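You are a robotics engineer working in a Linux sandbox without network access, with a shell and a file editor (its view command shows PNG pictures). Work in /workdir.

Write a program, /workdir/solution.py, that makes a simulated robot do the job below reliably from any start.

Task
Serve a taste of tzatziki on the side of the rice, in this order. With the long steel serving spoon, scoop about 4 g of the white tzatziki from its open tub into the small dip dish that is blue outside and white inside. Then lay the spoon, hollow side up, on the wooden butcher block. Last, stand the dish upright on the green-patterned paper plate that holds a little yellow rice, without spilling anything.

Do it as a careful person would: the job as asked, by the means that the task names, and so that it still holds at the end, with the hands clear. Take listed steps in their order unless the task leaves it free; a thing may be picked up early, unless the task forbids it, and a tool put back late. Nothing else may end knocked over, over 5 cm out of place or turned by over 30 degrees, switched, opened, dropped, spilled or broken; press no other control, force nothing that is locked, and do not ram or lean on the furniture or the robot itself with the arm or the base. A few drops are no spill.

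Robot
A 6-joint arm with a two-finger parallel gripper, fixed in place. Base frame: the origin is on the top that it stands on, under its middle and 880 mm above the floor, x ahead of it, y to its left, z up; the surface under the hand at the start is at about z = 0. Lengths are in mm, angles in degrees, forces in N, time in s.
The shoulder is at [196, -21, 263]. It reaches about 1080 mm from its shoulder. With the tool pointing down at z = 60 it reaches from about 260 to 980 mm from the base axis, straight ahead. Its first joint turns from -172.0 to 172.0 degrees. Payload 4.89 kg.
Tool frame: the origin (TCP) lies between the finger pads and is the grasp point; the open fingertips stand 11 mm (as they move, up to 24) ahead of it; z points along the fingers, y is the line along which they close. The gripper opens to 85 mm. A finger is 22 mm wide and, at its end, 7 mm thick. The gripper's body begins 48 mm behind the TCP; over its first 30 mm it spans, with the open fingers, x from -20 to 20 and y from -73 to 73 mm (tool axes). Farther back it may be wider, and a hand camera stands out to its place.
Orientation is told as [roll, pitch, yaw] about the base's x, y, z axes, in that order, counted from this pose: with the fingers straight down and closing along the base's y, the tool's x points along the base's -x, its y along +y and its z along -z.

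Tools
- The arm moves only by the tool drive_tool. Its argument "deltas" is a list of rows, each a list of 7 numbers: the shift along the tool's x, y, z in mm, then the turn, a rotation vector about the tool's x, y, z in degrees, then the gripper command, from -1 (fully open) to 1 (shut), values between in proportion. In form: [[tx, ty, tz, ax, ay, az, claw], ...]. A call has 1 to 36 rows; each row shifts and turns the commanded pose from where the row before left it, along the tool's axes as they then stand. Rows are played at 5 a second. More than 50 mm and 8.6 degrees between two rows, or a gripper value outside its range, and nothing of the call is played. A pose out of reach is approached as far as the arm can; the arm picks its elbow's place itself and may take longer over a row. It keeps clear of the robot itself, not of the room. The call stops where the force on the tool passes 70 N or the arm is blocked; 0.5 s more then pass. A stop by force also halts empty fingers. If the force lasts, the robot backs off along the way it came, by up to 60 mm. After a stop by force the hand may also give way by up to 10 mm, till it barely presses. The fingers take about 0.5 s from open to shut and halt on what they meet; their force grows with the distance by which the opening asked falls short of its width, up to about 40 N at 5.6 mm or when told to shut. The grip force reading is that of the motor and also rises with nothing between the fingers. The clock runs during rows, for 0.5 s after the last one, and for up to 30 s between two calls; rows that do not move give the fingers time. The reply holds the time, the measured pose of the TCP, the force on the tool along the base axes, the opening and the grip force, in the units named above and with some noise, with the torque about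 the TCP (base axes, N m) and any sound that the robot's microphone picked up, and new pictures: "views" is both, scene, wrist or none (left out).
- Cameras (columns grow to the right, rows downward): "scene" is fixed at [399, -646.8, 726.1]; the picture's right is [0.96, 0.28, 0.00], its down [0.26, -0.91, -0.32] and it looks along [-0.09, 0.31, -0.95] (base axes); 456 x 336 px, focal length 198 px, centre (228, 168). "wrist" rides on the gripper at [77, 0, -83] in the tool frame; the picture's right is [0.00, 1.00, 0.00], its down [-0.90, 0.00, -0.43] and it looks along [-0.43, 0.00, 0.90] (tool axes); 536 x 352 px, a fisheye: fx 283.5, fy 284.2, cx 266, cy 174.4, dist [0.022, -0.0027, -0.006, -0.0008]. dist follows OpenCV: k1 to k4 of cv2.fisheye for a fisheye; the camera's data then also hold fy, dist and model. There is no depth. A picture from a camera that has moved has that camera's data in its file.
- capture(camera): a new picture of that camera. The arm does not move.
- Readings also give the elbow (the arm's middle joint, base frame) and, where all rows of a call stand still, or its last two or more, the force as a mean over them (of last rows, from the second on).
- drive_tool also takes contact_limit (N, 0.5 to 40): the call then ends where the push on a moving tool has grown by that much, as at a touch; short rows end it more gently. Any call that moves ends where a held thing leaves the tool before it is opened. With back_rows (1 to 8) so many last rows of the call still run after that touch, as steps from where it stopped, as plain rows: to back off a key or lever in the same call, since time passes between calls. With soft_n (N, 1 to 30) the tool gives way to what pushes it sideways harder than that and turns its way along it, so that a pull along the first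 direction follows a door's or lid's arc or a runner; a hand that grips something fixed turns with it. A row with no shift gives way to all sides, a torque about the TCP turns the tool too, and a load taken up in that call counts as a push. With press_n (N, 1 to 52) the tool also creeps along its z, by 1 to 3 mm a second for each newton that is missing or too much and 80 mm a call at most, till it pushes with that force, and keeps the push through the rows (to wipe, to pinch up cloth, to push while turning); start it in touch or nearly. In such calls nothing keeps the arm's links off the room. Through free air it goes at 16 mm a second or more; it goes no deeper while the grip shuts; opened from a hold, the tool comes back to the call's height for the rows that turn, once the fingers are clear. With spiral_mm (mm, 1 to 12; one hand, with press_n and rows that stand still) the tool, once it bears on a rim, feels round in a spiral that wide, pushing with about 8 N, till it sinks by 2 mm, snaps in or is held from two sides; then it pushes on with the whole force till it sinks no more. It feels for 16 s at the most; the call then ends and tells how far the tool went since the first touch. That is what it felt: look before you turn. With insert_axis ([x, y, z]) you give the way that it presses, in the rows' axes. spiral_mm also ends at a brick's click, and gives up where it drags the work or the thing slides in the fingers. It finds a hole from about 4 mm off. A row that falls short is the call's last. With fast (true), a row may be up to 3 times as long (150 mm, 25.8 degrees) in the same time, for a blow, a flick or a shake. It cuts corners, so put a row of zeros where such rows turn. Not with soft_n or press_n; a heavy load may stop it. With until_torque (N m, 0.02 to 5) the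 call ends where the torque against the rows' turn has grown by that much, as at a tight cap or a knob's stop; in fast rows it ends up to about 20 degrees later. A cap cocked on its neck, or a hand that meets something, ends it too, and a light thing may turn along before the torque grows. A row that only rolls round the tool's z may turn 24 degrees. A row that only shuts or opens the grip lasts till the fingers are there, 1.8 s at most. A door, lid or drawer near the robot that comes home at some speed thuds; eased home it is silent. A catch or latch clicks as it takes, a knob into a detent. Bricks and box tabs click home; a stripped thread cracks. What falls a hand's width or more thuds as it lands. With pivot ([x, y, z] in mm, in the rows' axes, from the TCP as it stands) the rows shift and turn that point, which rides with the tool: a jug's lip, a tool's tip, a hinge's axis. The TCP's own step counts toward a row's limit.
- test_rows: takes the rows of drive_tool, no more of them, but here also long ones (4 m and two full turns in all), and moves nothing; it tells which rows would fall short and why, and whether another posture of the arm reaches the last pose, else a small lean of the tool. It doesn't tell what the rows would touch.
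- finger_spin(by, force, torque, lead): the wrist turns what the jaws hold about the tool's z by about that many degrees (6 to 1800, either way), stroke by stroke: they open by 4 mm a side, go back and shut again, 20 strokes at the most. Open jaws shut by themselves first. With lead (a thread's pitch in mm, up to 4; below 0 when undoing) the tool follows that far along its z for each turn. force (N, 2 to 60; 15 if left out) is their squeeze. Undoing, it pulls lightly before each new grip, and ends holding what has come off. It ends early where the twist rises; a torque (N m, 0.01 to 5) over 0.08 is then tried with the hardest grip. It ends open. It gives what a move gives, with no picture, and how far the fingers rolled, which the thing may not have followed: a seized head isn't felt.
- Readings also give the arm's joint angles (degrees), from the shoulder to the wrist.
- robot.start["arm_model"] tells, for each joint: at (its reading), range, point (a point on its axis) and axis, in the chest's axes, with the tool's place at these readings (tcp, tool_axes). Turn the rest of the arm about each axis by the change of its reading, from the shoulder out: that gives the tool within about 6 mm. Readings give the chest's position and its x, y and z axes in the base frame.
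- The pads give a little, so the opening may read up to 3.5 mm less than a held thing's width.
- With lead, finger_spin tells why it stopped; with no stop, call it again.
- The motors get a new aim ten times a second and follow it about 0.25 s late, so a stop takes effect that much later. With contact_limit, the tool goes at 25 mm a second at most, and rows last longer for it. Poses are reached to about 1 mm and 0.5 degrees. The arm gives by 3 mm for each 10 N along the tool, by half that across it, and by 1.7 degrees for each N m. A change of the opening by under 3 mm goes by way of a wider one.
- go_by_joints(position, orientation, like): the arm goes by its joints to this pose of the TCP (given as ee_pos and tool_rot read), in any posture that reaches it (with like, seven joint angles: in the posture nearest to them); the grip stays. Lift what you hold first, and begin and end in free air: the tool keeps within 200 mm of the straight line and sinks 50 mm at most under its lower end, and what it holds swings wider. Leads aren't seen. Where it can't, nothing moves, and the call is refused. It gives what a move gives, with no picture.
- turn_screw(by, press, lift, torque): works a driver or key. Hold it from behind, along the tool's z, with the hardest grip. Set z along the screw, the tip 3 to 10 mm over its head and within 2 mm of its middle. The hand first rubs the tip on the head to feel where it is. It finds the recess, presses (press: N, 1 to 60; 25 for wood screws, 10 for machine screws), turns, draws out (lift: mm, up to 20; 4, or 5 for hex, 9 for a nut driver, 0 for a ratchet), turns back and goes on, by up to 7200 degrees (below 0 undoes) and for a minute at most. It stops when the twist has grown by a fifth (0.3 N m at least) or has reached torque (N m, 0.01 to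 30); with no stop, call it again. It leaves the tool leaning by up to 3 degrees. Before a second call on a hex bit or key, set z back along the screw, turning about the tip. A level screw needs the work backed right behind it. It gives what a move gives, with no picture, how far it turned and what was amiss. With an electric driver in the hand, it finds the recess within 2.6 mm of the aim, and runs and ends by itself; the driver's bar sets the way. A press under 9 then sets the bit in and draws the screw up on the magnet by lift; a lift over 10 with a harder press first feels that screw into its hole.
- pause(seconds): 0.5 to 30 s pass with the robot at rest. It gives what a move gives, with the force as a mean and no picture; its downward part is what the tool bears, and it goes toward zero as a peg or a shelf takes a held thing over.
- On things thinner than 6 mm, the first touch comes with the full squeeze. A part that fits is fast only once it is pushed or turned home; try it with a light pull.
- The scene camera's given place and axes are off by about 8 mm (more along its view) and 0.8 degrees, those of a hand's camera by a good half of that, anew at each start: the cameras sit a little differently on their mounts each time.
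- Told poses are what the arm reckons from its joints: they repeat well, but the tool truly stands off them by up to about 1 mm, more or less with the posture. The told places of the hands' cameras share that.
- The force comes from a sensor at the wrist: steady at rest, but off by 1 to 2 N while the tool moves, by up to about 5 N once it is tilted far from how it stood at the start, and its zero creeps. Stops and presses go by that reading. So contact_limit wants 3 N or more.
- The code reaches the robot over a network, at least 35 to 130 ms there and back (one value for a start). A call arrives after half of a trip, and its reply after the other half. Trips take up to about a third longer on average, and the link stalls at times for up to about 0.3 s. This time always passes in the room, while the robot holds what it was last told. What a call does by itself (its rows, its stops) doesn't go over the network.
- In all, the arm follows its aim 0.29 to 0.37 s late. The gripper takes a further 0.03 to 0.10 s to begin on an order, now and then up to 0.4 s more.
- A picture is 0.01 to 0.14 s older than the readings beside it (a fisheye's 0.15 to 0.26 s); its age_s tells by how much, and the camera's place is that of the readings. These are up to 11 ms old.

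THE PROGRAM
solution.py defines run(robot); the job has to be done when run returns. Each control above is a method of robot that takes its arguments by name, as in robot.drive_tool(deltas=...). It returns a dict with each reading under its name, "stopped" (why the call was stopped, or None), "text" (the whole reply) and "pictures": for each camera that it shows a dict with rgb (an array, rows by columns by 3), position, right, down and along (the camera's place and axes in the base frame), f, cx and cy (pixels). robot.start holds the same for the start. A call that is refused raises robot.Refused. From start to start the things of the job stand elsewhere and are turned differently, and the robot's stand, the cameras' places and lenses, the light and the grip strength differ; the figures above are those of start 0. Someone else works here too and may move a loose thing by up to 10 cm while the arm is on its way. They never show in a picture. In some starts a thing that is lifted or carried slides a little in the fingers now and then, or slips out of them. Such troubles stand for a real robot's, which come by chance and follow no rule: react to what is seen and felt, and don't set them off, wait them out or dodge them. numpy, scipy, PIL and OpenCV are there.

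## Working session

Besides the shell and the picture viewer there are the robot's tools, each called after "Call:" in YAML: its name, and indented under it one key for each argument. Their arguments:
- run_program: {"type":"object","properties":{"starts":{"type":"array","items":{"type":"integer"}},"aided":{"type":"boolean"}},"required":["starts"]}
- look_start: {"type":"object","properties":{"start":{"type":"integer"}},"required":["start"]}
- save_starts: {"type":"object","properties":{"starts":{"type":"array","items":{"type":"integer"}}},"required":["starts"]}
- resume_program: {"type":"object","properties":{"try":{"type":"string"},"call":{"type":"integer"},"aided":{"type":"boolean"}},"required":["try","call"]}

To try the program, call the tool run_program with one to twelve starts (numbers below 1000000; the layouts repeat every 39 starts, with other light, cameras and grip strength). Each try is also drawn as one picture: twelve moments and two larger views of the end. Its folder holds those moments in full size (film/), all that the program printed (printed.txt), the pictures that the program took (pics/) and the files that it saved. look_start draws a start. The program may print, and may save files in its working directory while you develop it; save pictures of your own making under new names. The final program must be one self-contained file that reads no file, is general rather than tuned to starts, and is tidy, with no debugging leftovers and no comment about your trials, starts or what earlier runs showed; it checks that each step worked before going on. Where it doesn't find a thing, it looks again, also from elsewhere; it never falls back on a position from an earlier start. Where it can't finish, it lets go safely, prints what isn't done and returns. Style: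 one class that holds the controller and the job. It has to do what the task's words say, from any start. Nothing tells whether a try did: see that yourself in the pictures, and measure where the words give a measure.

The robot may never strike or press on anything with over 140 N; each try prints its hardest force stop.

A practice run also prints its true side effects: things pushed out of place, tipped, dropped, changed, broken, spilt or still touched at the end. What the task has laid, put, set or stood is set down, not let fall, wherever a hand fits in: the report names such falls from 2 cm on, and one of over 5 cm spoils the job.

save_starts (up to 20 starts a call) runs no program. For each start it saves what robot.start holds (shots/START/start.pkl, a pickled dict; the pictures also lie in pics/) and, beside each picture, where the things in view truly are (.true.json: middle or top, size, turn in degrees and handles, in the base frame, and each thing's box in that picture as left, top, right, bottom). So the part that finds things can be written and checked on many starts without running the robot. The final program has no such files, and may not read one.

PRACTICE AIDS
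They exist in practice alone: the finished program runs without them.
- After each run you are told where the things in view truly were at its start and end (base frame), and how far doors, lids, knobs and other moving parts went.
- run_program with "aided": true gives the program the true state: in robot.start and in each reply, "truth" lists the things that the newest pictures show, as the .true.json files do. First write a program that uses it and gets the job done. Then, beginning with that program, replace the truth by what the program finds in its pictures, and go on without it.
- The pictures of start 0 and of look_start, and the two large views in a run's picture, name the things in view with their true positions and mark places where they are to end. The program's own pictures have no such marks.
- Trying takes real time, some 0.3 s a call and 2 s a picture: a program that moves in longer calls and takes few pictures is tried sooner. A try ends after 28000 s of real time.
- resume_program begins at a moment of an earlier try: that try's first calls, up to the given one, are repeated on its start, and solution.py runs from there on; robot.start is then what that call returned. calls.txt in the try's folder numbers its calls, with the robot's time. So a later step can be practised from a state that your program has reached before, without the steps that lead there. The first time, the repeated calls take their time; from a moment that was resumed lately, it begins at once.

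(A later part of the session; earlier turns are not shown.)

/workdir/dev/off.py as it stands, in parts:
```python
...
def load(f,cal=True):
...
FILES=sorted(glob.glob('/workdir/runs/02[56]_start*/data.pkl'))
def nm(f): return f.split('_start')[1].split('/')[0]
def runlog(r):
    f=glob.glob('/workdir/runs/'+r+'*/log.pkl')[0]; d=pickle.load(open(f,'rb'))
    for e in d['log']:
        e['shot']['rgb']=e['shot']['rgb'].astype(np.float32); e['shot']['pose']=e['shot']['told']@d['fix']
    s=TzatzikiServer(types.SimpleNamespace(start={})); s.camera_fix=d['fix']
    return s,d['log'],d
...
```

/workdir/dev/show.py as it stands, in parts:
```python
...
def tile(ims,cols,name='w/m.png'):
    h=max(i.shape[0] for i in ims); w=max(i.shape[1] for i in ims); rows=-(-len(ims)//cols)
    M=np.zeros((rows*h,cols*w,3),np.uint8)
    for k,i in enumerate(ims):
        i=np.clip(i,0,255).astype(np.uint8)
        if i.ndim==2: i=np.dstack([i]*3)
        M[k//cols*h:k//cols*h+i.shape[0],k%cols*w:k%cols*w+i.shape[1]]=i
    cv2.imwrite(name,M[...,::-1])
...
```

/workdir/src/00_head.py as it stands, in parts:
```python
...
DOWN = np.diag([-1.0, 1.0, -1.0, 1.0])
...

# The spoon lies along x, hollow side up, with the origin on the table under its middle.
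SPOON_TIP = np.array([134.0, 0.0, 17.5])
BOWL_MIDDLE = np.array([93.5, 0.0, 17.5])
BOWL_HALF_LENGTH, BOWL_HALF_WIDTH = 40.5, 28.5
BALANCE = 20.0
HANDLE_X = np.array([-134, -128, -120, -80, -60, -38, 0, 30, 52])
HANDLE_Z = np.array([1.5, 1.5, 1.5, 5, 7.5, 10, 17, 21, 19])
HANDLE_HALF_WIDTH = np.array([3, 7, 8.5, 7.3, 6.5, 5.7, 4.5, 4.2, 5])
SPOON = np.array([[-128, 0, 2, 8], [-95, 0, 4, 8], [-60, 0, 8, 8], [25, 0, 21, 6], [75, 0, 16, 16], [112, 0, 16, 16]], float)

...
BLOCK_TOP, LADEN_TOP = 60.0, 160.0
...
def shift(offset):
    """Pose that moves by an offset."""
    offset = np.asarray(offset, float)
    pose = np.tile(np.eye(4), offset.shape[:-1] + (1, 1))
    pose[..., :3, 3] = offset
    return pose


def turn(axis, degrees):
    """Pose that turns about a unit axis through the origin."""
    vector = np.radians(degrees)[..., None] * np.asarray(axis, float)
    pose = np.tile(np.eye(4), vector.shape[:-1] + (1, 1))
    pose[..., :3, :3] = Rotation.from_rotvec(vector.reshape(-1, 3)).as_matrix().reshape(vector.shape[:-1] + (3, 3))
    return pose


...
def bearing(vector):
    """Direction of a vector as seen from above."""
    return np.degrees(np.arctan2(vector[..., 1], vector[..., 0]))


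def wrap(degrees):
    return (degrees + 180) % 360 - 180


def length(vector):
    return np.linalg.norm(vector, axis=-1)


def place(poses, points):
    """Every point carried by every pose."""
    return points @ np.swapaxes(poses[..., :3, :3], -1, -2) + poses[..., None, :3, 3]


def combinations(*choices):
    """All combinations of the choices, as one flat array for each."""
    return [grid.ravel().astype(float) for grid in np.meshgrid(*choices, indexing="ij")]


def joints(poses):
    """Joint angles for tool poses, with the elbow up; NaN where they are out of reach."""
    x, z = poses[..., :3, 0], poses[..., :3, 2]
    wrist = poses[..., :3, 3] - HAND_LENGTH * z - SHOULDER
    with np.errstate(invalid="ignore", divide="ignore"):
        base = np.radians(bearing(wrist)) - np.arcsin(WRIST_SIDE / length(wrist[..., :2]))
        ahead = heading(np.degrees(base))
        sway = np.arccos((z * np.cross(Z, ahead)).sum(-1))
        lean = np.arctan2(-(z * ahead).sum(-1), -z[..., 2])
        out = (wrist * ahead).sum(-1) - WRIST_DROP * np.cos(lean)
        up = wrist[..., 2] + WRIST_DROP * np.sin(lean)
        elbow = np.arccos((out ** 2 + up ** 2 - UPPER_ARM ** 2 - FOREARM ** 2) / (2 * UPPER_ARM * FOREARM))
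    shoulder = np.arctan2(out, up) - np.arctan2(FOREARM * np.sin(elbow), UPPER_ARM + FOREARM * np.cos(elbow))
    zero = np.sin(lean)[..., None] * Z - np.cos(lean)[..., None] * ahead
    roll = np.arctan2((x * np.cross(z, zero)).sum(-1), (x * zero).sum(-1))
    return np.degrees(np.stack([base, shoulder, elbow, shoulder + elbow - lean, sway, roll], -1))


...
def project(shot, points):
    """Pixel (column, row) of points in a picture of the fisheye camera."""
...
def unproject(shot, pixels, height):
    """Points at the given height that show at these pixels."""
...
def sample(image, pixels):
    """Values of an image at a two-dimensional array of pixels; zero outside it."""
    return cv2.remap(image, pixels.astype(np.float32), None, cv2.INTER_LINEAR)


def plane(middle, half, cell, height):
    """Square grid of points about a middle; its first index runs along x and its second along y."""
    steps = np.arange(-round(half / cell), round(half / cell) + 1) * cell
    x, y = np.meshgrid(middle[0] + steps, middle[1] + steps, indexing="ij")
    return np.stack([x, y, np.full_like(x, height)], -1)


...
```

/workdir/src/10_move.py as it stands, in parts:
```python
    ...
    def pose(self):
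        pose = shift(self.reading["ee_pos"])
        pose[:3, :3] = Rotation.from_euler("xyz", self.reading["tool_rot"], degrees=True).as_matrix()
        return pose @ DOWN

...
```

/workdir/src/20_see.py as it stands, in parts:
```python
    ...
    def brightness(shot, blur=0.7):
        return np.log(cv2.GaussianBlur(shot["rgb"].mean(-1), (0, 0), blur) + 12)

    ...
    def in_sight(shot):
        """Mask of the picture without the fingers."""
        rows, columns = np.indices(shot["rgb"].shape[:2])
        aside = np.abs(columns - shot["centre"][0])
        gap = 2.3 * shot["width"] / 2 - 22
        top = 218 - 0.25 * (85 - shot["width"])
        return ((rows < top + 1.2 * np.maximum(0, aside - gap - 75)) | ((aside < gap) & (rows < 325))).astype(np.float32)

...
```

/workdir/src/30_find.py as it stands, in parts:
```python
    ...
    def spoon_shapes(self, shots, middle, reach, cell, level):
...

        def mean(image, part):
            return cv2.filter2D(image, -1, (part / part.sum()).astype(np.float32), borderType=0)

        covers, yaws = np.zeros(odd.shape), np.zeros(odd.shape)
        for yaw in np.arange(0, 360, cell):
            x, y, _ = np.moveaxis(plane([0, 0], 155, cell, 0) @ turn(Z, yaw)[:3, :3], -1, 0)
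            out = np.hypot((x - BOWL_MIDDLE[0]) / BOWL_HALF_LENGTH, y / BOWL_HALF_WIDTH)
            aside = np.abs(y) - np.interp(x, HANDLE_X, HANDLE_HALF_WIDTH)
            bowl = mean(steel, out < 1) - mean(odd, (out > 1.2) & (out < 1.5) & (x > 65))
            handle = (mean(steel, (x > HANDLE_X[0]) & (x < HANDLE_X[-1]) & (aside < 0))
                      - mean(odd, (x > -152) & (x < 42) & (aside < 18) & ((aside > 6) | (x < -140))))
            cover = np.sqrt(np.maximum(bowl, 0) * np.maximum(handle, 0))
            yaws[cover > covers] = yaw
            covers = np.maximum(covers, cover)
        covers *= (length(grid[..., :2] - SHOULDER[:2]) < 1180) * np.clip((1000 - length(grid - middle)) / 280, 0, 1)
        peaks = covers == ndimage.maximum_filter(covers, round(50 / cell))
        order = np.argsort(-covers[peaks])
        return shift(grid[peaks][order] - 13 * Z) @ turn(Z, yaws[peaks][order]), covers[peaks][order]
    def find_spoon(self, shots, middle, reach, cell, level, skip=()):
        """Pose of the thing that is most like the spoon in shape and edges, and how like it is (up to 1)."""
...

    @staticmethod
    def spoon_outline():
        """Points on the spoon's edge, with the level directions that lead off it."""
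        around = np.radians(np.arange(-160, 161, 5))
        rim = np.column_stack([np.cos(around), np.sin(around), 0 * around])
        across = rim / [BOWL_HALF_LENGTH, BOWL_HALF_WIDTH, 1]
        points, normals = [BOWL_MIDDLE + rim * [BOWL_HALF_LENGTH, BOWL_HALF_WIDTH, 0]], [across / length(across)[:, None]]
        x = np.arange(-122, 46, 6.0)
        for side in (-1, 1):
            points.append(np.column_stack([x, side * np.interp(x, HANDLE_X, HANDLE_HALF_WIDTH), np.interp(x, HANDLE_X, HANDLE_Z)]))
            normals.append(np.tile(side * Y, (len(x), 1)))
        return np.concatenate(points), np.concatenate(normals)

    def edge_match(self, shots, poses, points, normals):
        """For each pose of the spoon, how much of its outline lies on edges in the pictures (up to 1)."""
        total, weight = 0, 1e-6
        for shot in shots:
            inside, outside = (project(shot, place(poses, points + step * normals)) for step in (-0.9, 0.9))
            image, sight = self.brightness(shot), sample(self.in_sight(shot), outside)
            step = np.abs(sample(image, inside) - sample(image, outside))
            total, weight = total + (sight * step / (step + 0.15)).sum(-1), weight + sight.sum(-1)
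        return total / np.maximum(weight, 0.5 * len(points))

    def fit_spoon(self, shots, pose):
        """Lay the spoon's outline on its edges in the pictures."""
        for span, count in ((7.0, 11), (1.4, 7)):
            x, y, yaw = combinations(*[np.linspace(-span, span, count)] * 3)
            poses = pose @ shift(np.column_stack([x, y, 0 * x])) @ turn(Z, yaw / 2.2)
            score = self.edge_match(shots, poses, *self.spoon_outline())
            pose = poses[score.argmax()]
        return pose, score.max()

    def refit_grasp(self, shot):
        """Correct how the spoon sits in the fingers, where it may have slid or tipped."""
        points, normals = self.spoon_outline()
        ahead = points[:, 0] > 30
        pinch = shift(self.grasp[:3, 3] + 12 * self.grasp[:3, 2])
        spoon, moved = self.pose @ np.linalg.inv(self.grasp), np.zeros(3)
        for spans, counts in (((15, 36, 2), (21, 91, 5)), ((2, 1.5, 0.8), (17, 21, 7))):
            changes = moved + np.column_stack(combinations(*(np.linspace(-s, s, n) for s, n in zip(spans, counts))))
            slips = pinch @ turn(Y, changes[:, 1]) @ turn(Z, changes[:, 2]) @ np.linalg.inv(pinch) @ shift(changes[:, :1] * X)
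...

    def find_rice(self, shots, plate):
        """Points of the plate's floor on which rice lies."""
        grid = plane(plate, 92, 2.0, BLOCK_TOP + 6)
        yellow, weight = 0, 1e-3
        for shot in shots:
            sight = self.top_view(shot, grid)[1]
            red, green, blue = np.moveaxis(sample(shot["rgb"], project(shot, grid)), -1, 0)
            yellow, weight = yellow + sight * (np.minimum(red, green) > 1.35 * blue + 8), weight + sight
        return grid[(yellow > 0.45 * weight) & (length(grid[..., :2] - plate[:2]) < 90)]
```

View /workdir/w/m.png

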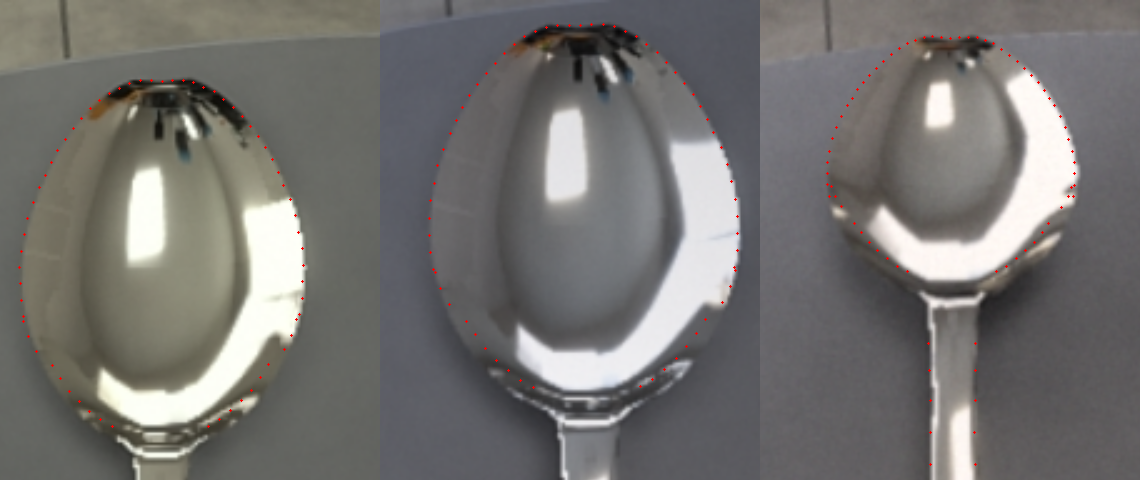

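```bash
cd /workdir; python - <<'E'
s=open('src/00_head.py').read()
a=s.index('# The spoon lies along x'); b=s.index('SPOON = np.array')
s=s[:a]+'''# The spoon lies along x, hollow side up, with the origin on the table under its middle.
SPOON_EDGE = np.array([[-134, 3, 1], [-128, 8.5, 1], [-98, 8.3, 2], [-74, 7.8, 4.2], [-26, 5.6, 12.2], [-2, 4.6, 16.1],
                       [22, 4.1, 19.4], [49, 4.4, 21], [54, 10, 17], [60, 18, 16], [68, 24.5, 16], [79, 28, 16.5],
                       [90, 28.8, 17], [100, 27.6, 18], [113, 23.2, 18.7], [123.5, 17.2, 19.4], [130.5, 9.2, 20], [133.5, 2, 20]])
SPOON_TIP = np.array([133.5, 0.0, 20.0])
BOWL_MIDDLE = np.array([93.0, 0.0, 17.5])
BOWL_HALF_LENGTH, BOWL_HALF_WIDTH = 40.5, 28.5
'''+s[b:]
s=s.replace('''def joints(poses):''','''def search(score, candidates, spread):
    """The values that score highest: the best few candidates, bettered by ever finer trials about them."""
    scatter = np.random.default_rng(0).normal(size=(120, len(spread))) * spread
    for scale in (1, 1, 0.6, 0.35, 0.2):
        leaders = candidates[np.argsort(-score(candidates))[:5]]
        candidates = np.concatenate([leaders, (leaders[:, None] + scale * scatter).reshape(-1, len(spread))])
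    return candidates[score(candidates).argmax()]


def joints(poses):''')
open('src/00_head.py','w').write(s)
s=open('src/30_find.py').read()
s=s.replace('''            aside = np.abs(y) - np.interp(x, HANDLE_X, HANDLE_HALF_WIDTH)
''','''            aside = np.abs(y) - np.interp(x, SPOON_EDGE[:, 0], SPOON_EDGE[:, 1])
''').replace("(x > HANDLE_X[0]) & (x < HANDLE_X[-1])","(x > -134) & (x < 52)")
a=s.index('    @staticmethod\n    def spoon_outline'); b=s.index('    def find_rice')
s=s[:a]+'''    @staticmethod
    def spoon_outline():
        """Points on the spoon's edge, with the level directions that lead off it."""
        way = np.concatenate([[0], np.cumsum(length(np.diff(SPOON_EDGE, axis=0)))])
        steps = np.concatenate([np.arange(14, 180, 6), np.arange(194, way[-1], 3.2)])
        behind, points, ahead = (np.column_stack([np.interp(steps + d, way, axis) for axis in SPOON_EDGE.T]) for d in (-2, 0, 2))
        normals = np.cross(Z, ahead - behind)
        normals /= length(normals)[:, None]
        return np.vstack([points, points * [1, -1, 1]]), np.vstack([normals, normals * [1, -1, 1]])

    def edge_match(self, shots, points, normals):
        """A function that tells for poses of the spoon how much of this outline lies on edges (up to 1)."""
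        views = [(shot, self.brightness(shot), self.in_sight(shot)) for shot in shots]

        def match(poses):
            total, weight = 0, 1e-6
            for shot, image, sight in views:
                inside, outside = (project(shot, place(poses, points + step * normals)) for step in (-0.9, 0.9))
                step, seen = np.abs(sample(image, inside) - sample(image, outside)), sample(sight, outside)
                total, weight = total + (seen * step / (step + 0.15)).sum(-1), weight + seen.sum(-1)
            return total / np.maximum(weight, 0.5 * len(points))
        return match

    def fit_spoon(self, shots, near):
        """Lay the outline of the lying spoon, which may have rolled a little, on its edges in the pictures."""
        middle = (near @ [0, 0, 15, 1])[:3]
        flat = shift([*middle[:2], BLOCK_TOP * (middle[2] > BLOCK_TOP)]) @ turn(Z, bearing(near[:3, 0]))
        match = self.edge_match(shots, *self.spoon_outline())

        def poses(values):
            x, y, yaw, roll = values.T
            height = 15 + 6 * np.abs(np.sin(np.radians(roll)))
            return flat @ shift(np.column_stack([x, y, height])) @ turn(Z, yaw) @ turn(X, roll) @ shift(-15 * Z)

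        steps = np.linspace(-7, 7, 9)
        best = search(lambda values: match(poses(values)) - 0.0006 * np.abs(values[:, 3]),
                      np.column_stack(combinations(steps, steps, steps / 2.2, [-20, 0, 20])), [0.9, 0.9, 0.4, 4])
        return poses(best[None])[0], match(poses(best[None]))[0]

    def refit_grasp(self, shot):
        """Correct how the spoon sits in the fingers, where it may have slid, tipped or rolled."""
        points, normals = self.spoon_outline()
        ahead = points[:, 0] > 5
        match = self.edge_match([shot], points[ahead], normals[ahead])
        pinch = shift(self.grasp[:3, 3] + 14 * self.grasp[:3, 2])
        spoon = self.pose @ np.linalg.inv(self.grasp)

        def slips(values):
            return (pinch @ shift(values[:, :3]) @ turn(Y, values[:, 3]) @ turn(Z, values[:, 4]) @ turn(X, values[:, 5])
                    @ np.linalg.inv(pinch))

        candidates = combinations(np.arange(-14, 15, 2), 0, 0, np.arange(-14, 34, 0.8), [-1.6, -0.8, 0, 0.8, 1.6], [-15, 0, 15])
        best = search(lambda values: match(spoon @ slips(values)) - 0.025 * np.log1p(length(values * [0.7, 2, 1, 0.3, 1, 0.2])),
                      np.column_stack(candidates), [1, 0.3, 0.7, 0.6, 0.3, 3])
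        self.grasp = np.linalg.inv(slips(best[None])[0]) @ self.grasp
        self.dbg = (best, match(spoon @ slips(best[None]))[0])

'''+s[b:]
open('src/30_find.py','w').write(s)
E
cat > /tmp/a.py <<'E'
exec(open('dev/off.py').read())
roll=lambda p: np.degrees(np.arcsin(p[2,1]))
for f in FILES:
    s,d=load(f); tr=d['spoon_true']; T=shift([*tr['centre'][:2],0])@turn(Z,tr['yaw']); t=time.time()
    P,sc=s.find_spoon(d['spoon'],T[:3,3]+[40,30,0],130,3.0,0.); print(nm(f),(np.linalg.inv(T)@P@[0,0,15,1])[:2].round(1),'r%.0f %.2f'%(roll(P),sc),'%.1fs'%(time.time()-t),end=' | ')
ims=[]; P,N=s.spoon_outline()
def draw(x,T):
    im=cv2.resize(x['rgb'],None,fx=2,fy=2).clip(0,255).astype(np.uint8)
    for p in project(x,place(T,P)): cv2.circle(im,tuple(((p+.5)*2).astype(int)),1,(255,0,0),-1)
    ims.append(im[:480,400:670])
for r in('031_start2','031_start80','028_start39'):
    s,L,d=runlog(r); print('\n',r); H=[e for e in L if e['tag']=='take_spoon/locate_spoon']
    for a,b in zip(H[::2],H[1::2]):
        T,sc=s.find_spoon([a['shot'],b['shot']],unproject(b['shot'],[266,100],0),180,3.,0.); print(a['t'],T[:2,3].round(),'r%.0f %.2f'%(roll(T),sc),end=' | ')
    for e in [e for e in L if e['tag']=='take_spoon/take' and e['t']>b['t']][:3]:
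        T2,sc=s.fit_spoon([e['shot']],T); print('r%.0f %.2f'%(roll(T2),sc),(T2-T)[:2,3].round(1),end=' ')
    draw(e['shot'],T2)
for r in('031_start2','031_start119','028_start42'):
    s,L,d=runlog(r); H=[e for e in L if e['held']=='spoon']; s.grasp=H[0]['grasp']; g0=s.grasp; print('\n',r)
    for k,e in enumerate(H[:13]):
        s.reading={'ee_pos':e['tool'][:3,3],'tool_rot':Rotation.from_matrix((e['tool']@DOWN)[:3,:3]).as_euler('xyz',degrees=True)}; s.refit_grasp(e['shot']); print(int(e['t']),s.dbg[0].round(1),'%.2f'%s.dbg[1],end='|')
        if k in(0,5,len(H[:13])-1): draw(e['shot'],e['tool']@np.linalg.inv(s.grasp))
tile(ims,6)
E
python /tmp/a.py | tr -s ' '
```

```text
1 [1.8 1.1] r1 0.51 3.4s | 37 [3. 0.4] r-4 0.56 2.7s | 39 [ 1.6 -0.2] r-3 0.53 2.5s | 40 [2.6 0.5] r1 0.48 2.6s | 42 [ 4. -0.7] r3 0.55 2.6s | 43 [ 2.3 -0.3] r0 0.43 3.1s | 48 [1.6 0.6] r0 0.50 3.1s | 49 [3.3 1.1] r-1 0.48 3.1s | 52 [2.8 0. ] r4 0.50 3.2s | 53 [ 3.2 -0.4] r-1 0.45 3.3s | 58 [2.6 0.1] r-3 0.49 3.1s | 59 [4.5 0.1] r-1 0.55 3.1s | 65 [ 2.9 -1.5] r-1 0.60 2.9s | 73 [2. 2.7] r-2 0.55 3.0s | 
 031_start2
60.0 [582. 221.] r-0 0.46 | 85.8 [629. 202.] r11 0.38 | 113.7 [628. 202.] r12 0.45 | r14 0.51 [ 0. -0.9] r19 0.60 [-2.4 -2. ] r16 0.62 [-0.4 -0.3] 
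 031_start80
53.8 [583. 222.] r-2 0.43 | 82.8 [541. 261.] r16 0.41 | 110.1 [542. 259.] r16 0.48 | r20 0.53 [-0.3 0.2] r21 0.60 [-0.1 -2.3] r-18 0.60 [11.2 -1.6] 
 028_start39
86.2 [ 447. -832.] r2 0.52 | 130.5 [ 440. -750.] r3 0.56 | 161.7 [ 403. -697.] r2 0.53 | r1 0.55 [-0.1 -0.5] r2 0.65 [ 0.7 -0.8] r1 0.66 [ 0.6 -1. ] 
 031_start2
140 [ 0.6 -0.1 0.1 0.8 1. 14.9] 0.62|145 [-0.1 0. -0.2 0.2 0. 0.5] 0.65|154 [ 0.1 -0. 0.1 0.1 0.1 1. ] 0.63|159 [ 0.1 0. 0.1 -0.2 -0.1 0.6] 0.63|174 [-0.3 0.2 0.1 0.1 0.4 0.2] 0.58|177 [ 0.1 -0. 0.1 0.2 -0.1 -2.6] 0.57|187 [ 0.5 -0.1 0.2 0.4 0.2 1. ] 0.58|196 [ 0.3 -0. 0.1 -0.1 -0.2 0.1] 0.54|201 [-0.7 0.1 -0.1 -0.1 0.4 0.3] 0.60|216 [ 2.3 -0.2 0.6 1. -0.2 -1.2] 0.61|219 [-1.6 0. -0.3 -0.4 0.2 -0.6] 0.64|229 [-0.2 0.1 -0.1 -0.5 -0.2 1.4] 0.51|234 [-0.3 0.1 0.1 0.2 -0. 1.3] 0.56|
 031_start119
87 [ 3.6 -0.3 -0.9 6.5 -0.1 1.5] 0.54|92 [ 0.1 -0. -0.1 -0.4 0. 0.1] 0.66|101 [ 0.2 -0.1 -0.2 0.6 -0.2 -0.8] 0.60|106 [ 1.7 0.2 0.3 1. -0. 0.3] 0.49|120 [ 0.2 -0. 0.2 0.3 -0.2 1.4] 0.57|123 [-0.4 0.3 0.1 -0.4 -0. 1.3] 0.67|133 [-0.1 -0.3 -1.1 2.5 -0. -2.3] 0.65|142 [ 0.4 0. -0.2 0.4 -0.6 5.4] 0.63|147 [ 0.3 0.1 0.2 4.4 -0.7 4.1] 0.52|162 [ 1.3 -0.2 -0.4 4.7 -0.5 -7.8] 0.57|165 [-1.2 -0. -1.9 4.7 -0.2 1.5] 0.65|175 [-0.2 0. -0.4 0.2 -0.3 1.1] 0.61|180 [-0.2 0.2 -0.1 0.5 -0.3 1.2] 0.53|
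 028_start42
110 [ 1. -0.2 0.6 4.3 -0.3 2.7] 0.62|114 [ 0.5 -0.1 -0.1 1.3 0.1 0.1] 0.65|121 [ 0.8 -0.2 -0.2 8.1 -0.4 -1.8] 0.55|130 [ 0.2 -0.1 0.1 0.6 -0.1 -0.2] 0.54|134 [-0.1 0.1 0.3 0.3 0.1 -0.8] 0.63|149 [ 3.8 0. 0.5 3.7 0.3 -2.1] 0.66|151 [-2.3 -0.2 -2. -0.1 -0.1 3.9] 0.61|153 [ 0.1 -0. 0. 0.2 -0.2 -0.7] 0.60|160 [ 8.8 0.8 -2.3 21.4 0.1 -4.2] 0.52|
```

View /workdir/w/m.png

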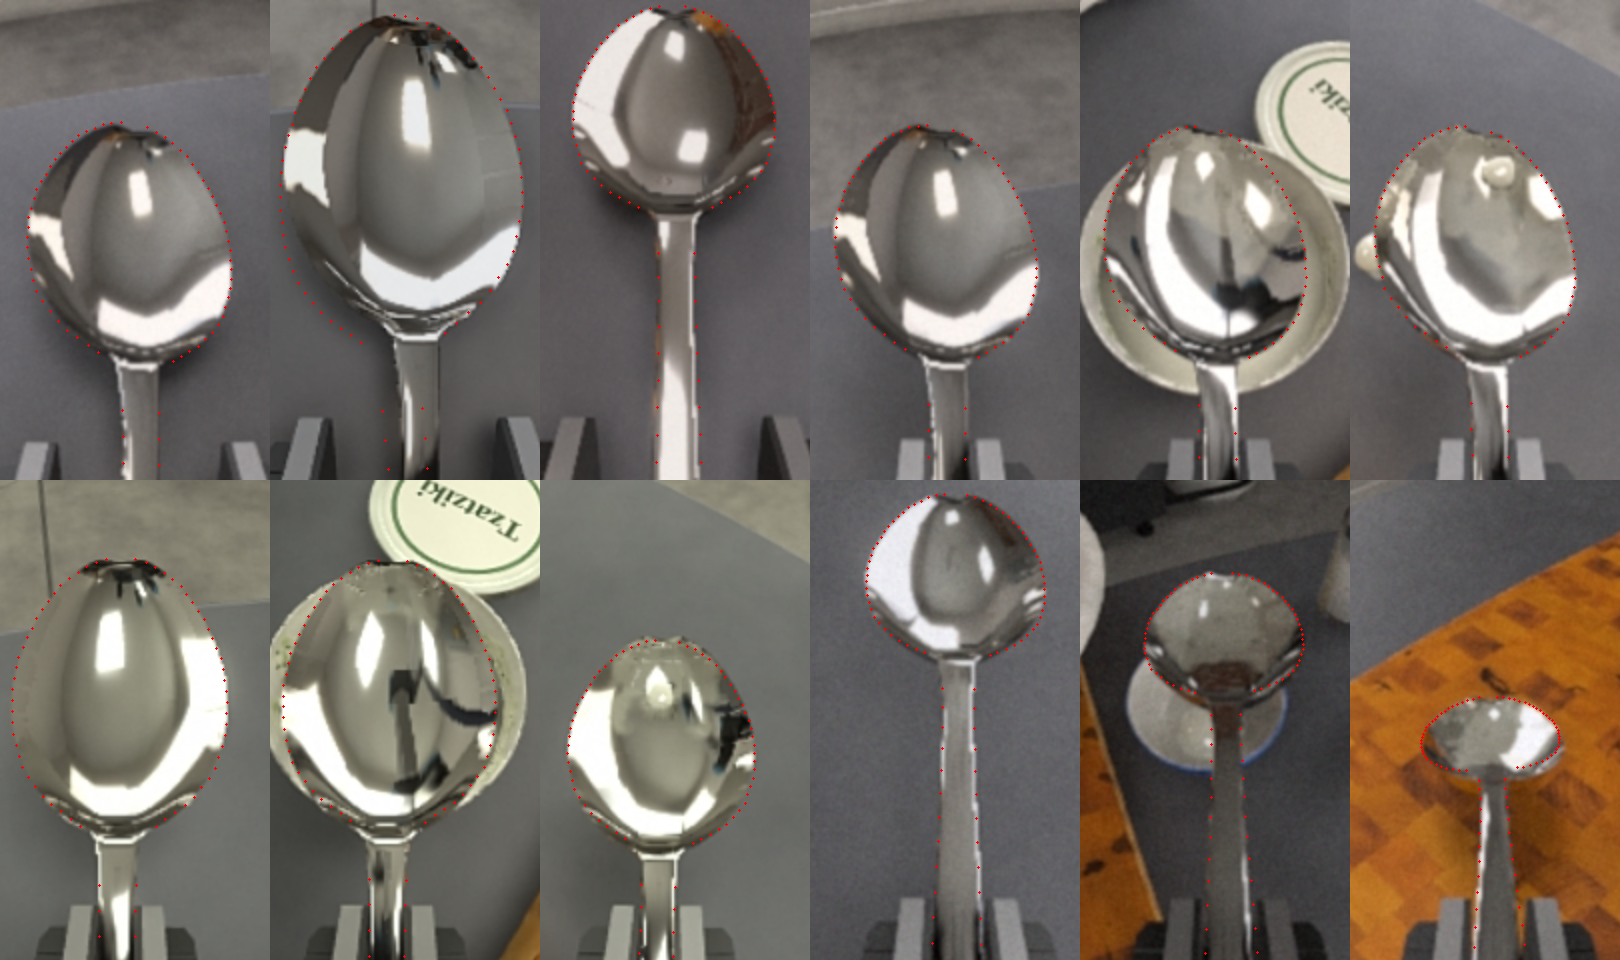

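```bash
cd /workdir; python - <<'E'
s=open('src/30_find.py').read()
s=s.replace('''    def fit_spoon(self, shots, near):
        """Lay the outline of the lying spoon, which may have rolled a little, on its edges in the pictures."""
''','''    def fit_spoon(self, shots, near):
        """Lay the lying spoon's outline on its edges in the pictures; it takes two to tell whether it has rolled."""
''').replace('''        steps = np.linspace(-7, 7, 9)
''','''        steps = np.linspace(-7, 7, 9)
        rolls, leeway = ([-17, 0, 17], 4) if len(shots) > 1 else (roll_of(near), 0)
''').replace("steps / 2.2, [-20, 0, 20])), [0.9, 0.9, 0.4, 4])","steps / 2.2, rolls)), [0.9, 0.9, 0.4, leeway])")
s=s.replace('''    def find_rice''','''    def find_dollop(self, shot, middle, possible):
        """Middle and width of a round dollop near a point, and how clear it is (up to 1)."""
        sight = middle - shot["pose"][:3, 3]
        facing = shift(middle) @ turn(Z, bearing(sight)) @ turn(Y, -np.degrees(np.arccos(-sight[2] / length(sight))))
        grid = place(facing, plane([0, 0], 48, 0.5, 0))
        view = sample(self.brightness(shot, 0.6), project(shot, grid))
        slopes = np.stack(np.gradient(view), -1)
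        slopes /= length(slopes)[..., None] + 0.008
        spokes = plane([0, 0], 28, 0.5, 0)
        outward = spokes / np.maximum(length(spokes), 1)[..., None]
        best = (middle, 0.0, 0.0)
        for radius in np.arange(5, 25, 0.25):
            ring = np.exp(-0.5 * ((length(spokes) - radius) / 0.55) ** 2)
            score = -sum(cv2.filter2D(slopes[..., k], -1, (ring * outward[..., k] / ring.sum()).astype(np.float32)) for k in (0, 1))
            score *= possible(grid, radius) * min(1, (radius / 11) ** 0.5)
            if score.max() > best[2]:
                best = (grid.reshape(-1, 3)[score.argmax()], 2 * radius, score.max())
        return best

    def find_rice''')
open('src/30_find.py','w').write(s)
s=open('src/00_head.py').read()
s=s.replace('''def wrap(degrees):''','''def roll_of(pose):
    """How far a pose's y axis rises above the level."""
    return np.degrees(np.arcsin(pose[2, 1]))


def wrap(degrees):''')
open('src/00_head.py','w').write(s)
E
cat > /tmp/a.py <<'E'
exec(open('dev/off.py').read())
ims=[]
def show(e,m,res,txt):
    x=e['shot']; c=project(x,m); k=70/ (28*283/length(m-x['pose'][:3,3])); A=np.array([[k,0,70-k*c[0]],[0,k,70-k*c[1]]]); im=cv2.warpAffine(x['rgb'],A,(140,140),flags=cv2.INTER_CUBIC).clip(0,255).astype(np.uint8)
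    v=res[0]-x['pose'][:3,3]; a=np.cross(v,X); a/=length(a); b=np.cross(v,a); b/=length(b); t=np.radians(np.arange(0,360,20))[:,None]
    for p in project(x,res[0]+res[1]/2*(np.cos(t)*a+np.sin(t)*b)): cv2.circle(im,tuple((A@[*p,1]).round().astype(int)),1,(255,0,0),-1)
    cv2.putText(im,'%s %.1f %.2f'%(txt,res[1],res[2]),(2,10),0,.4,(255,255,0),1); ims.append(im)
for r in('031_start2','031_start41','028_start2','028_start39','028_start42','030','031_start119'):
    s,L,d=runlog(r); s.grasp=[e for e in L if e['held']=='spoon'][0]['grasp']
    for e in L:
        t=e['tag']
        if t[:4]=='load' or t in('scoop','pour'):
            s.grasp=e['grasp'] if r[:3]!='031' or r[-2:]=='41' else s.grasp
            s.reading={'ee_pos':e['tool'][:3,3],'tool_rot':Rotation.from_matrix((e['tool']@DOWN)[:3,:3]).as_euler('xyz',degrees=True)}; s.refit_grasp(e['shot'])
            m=(e['tool']@np.linalg.inv(s.grasp)@[114,0,17,1])[:3]; show(e,m,s.find_dollop(e['shot'],m,lambda g,r:length(g-m)<16),'S')
        elif 'spot' in e and r[-3:]!='119': m=e['spot']+4*Z; show(e,m,s.find_dollop(e['shot'],m,lambda g,r:length(g-m)<22),'T')
        elif t=='pour/locate' or (t=='locate' and 'dish' in e['where'] and e['t']>180 and length(unproject(e['shot'],[266,120],30)-e['where']['dish'])<70 and r=='028_start2'):
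            m=e['where']['dish']+8*Z; show(e,m,s.find_dollop(e['shot'],m,lambda g,r:length(g-m)<34-r),'D')
tile(ims,11)
E
python /tmp/a.py
```

```text
(no output)
```

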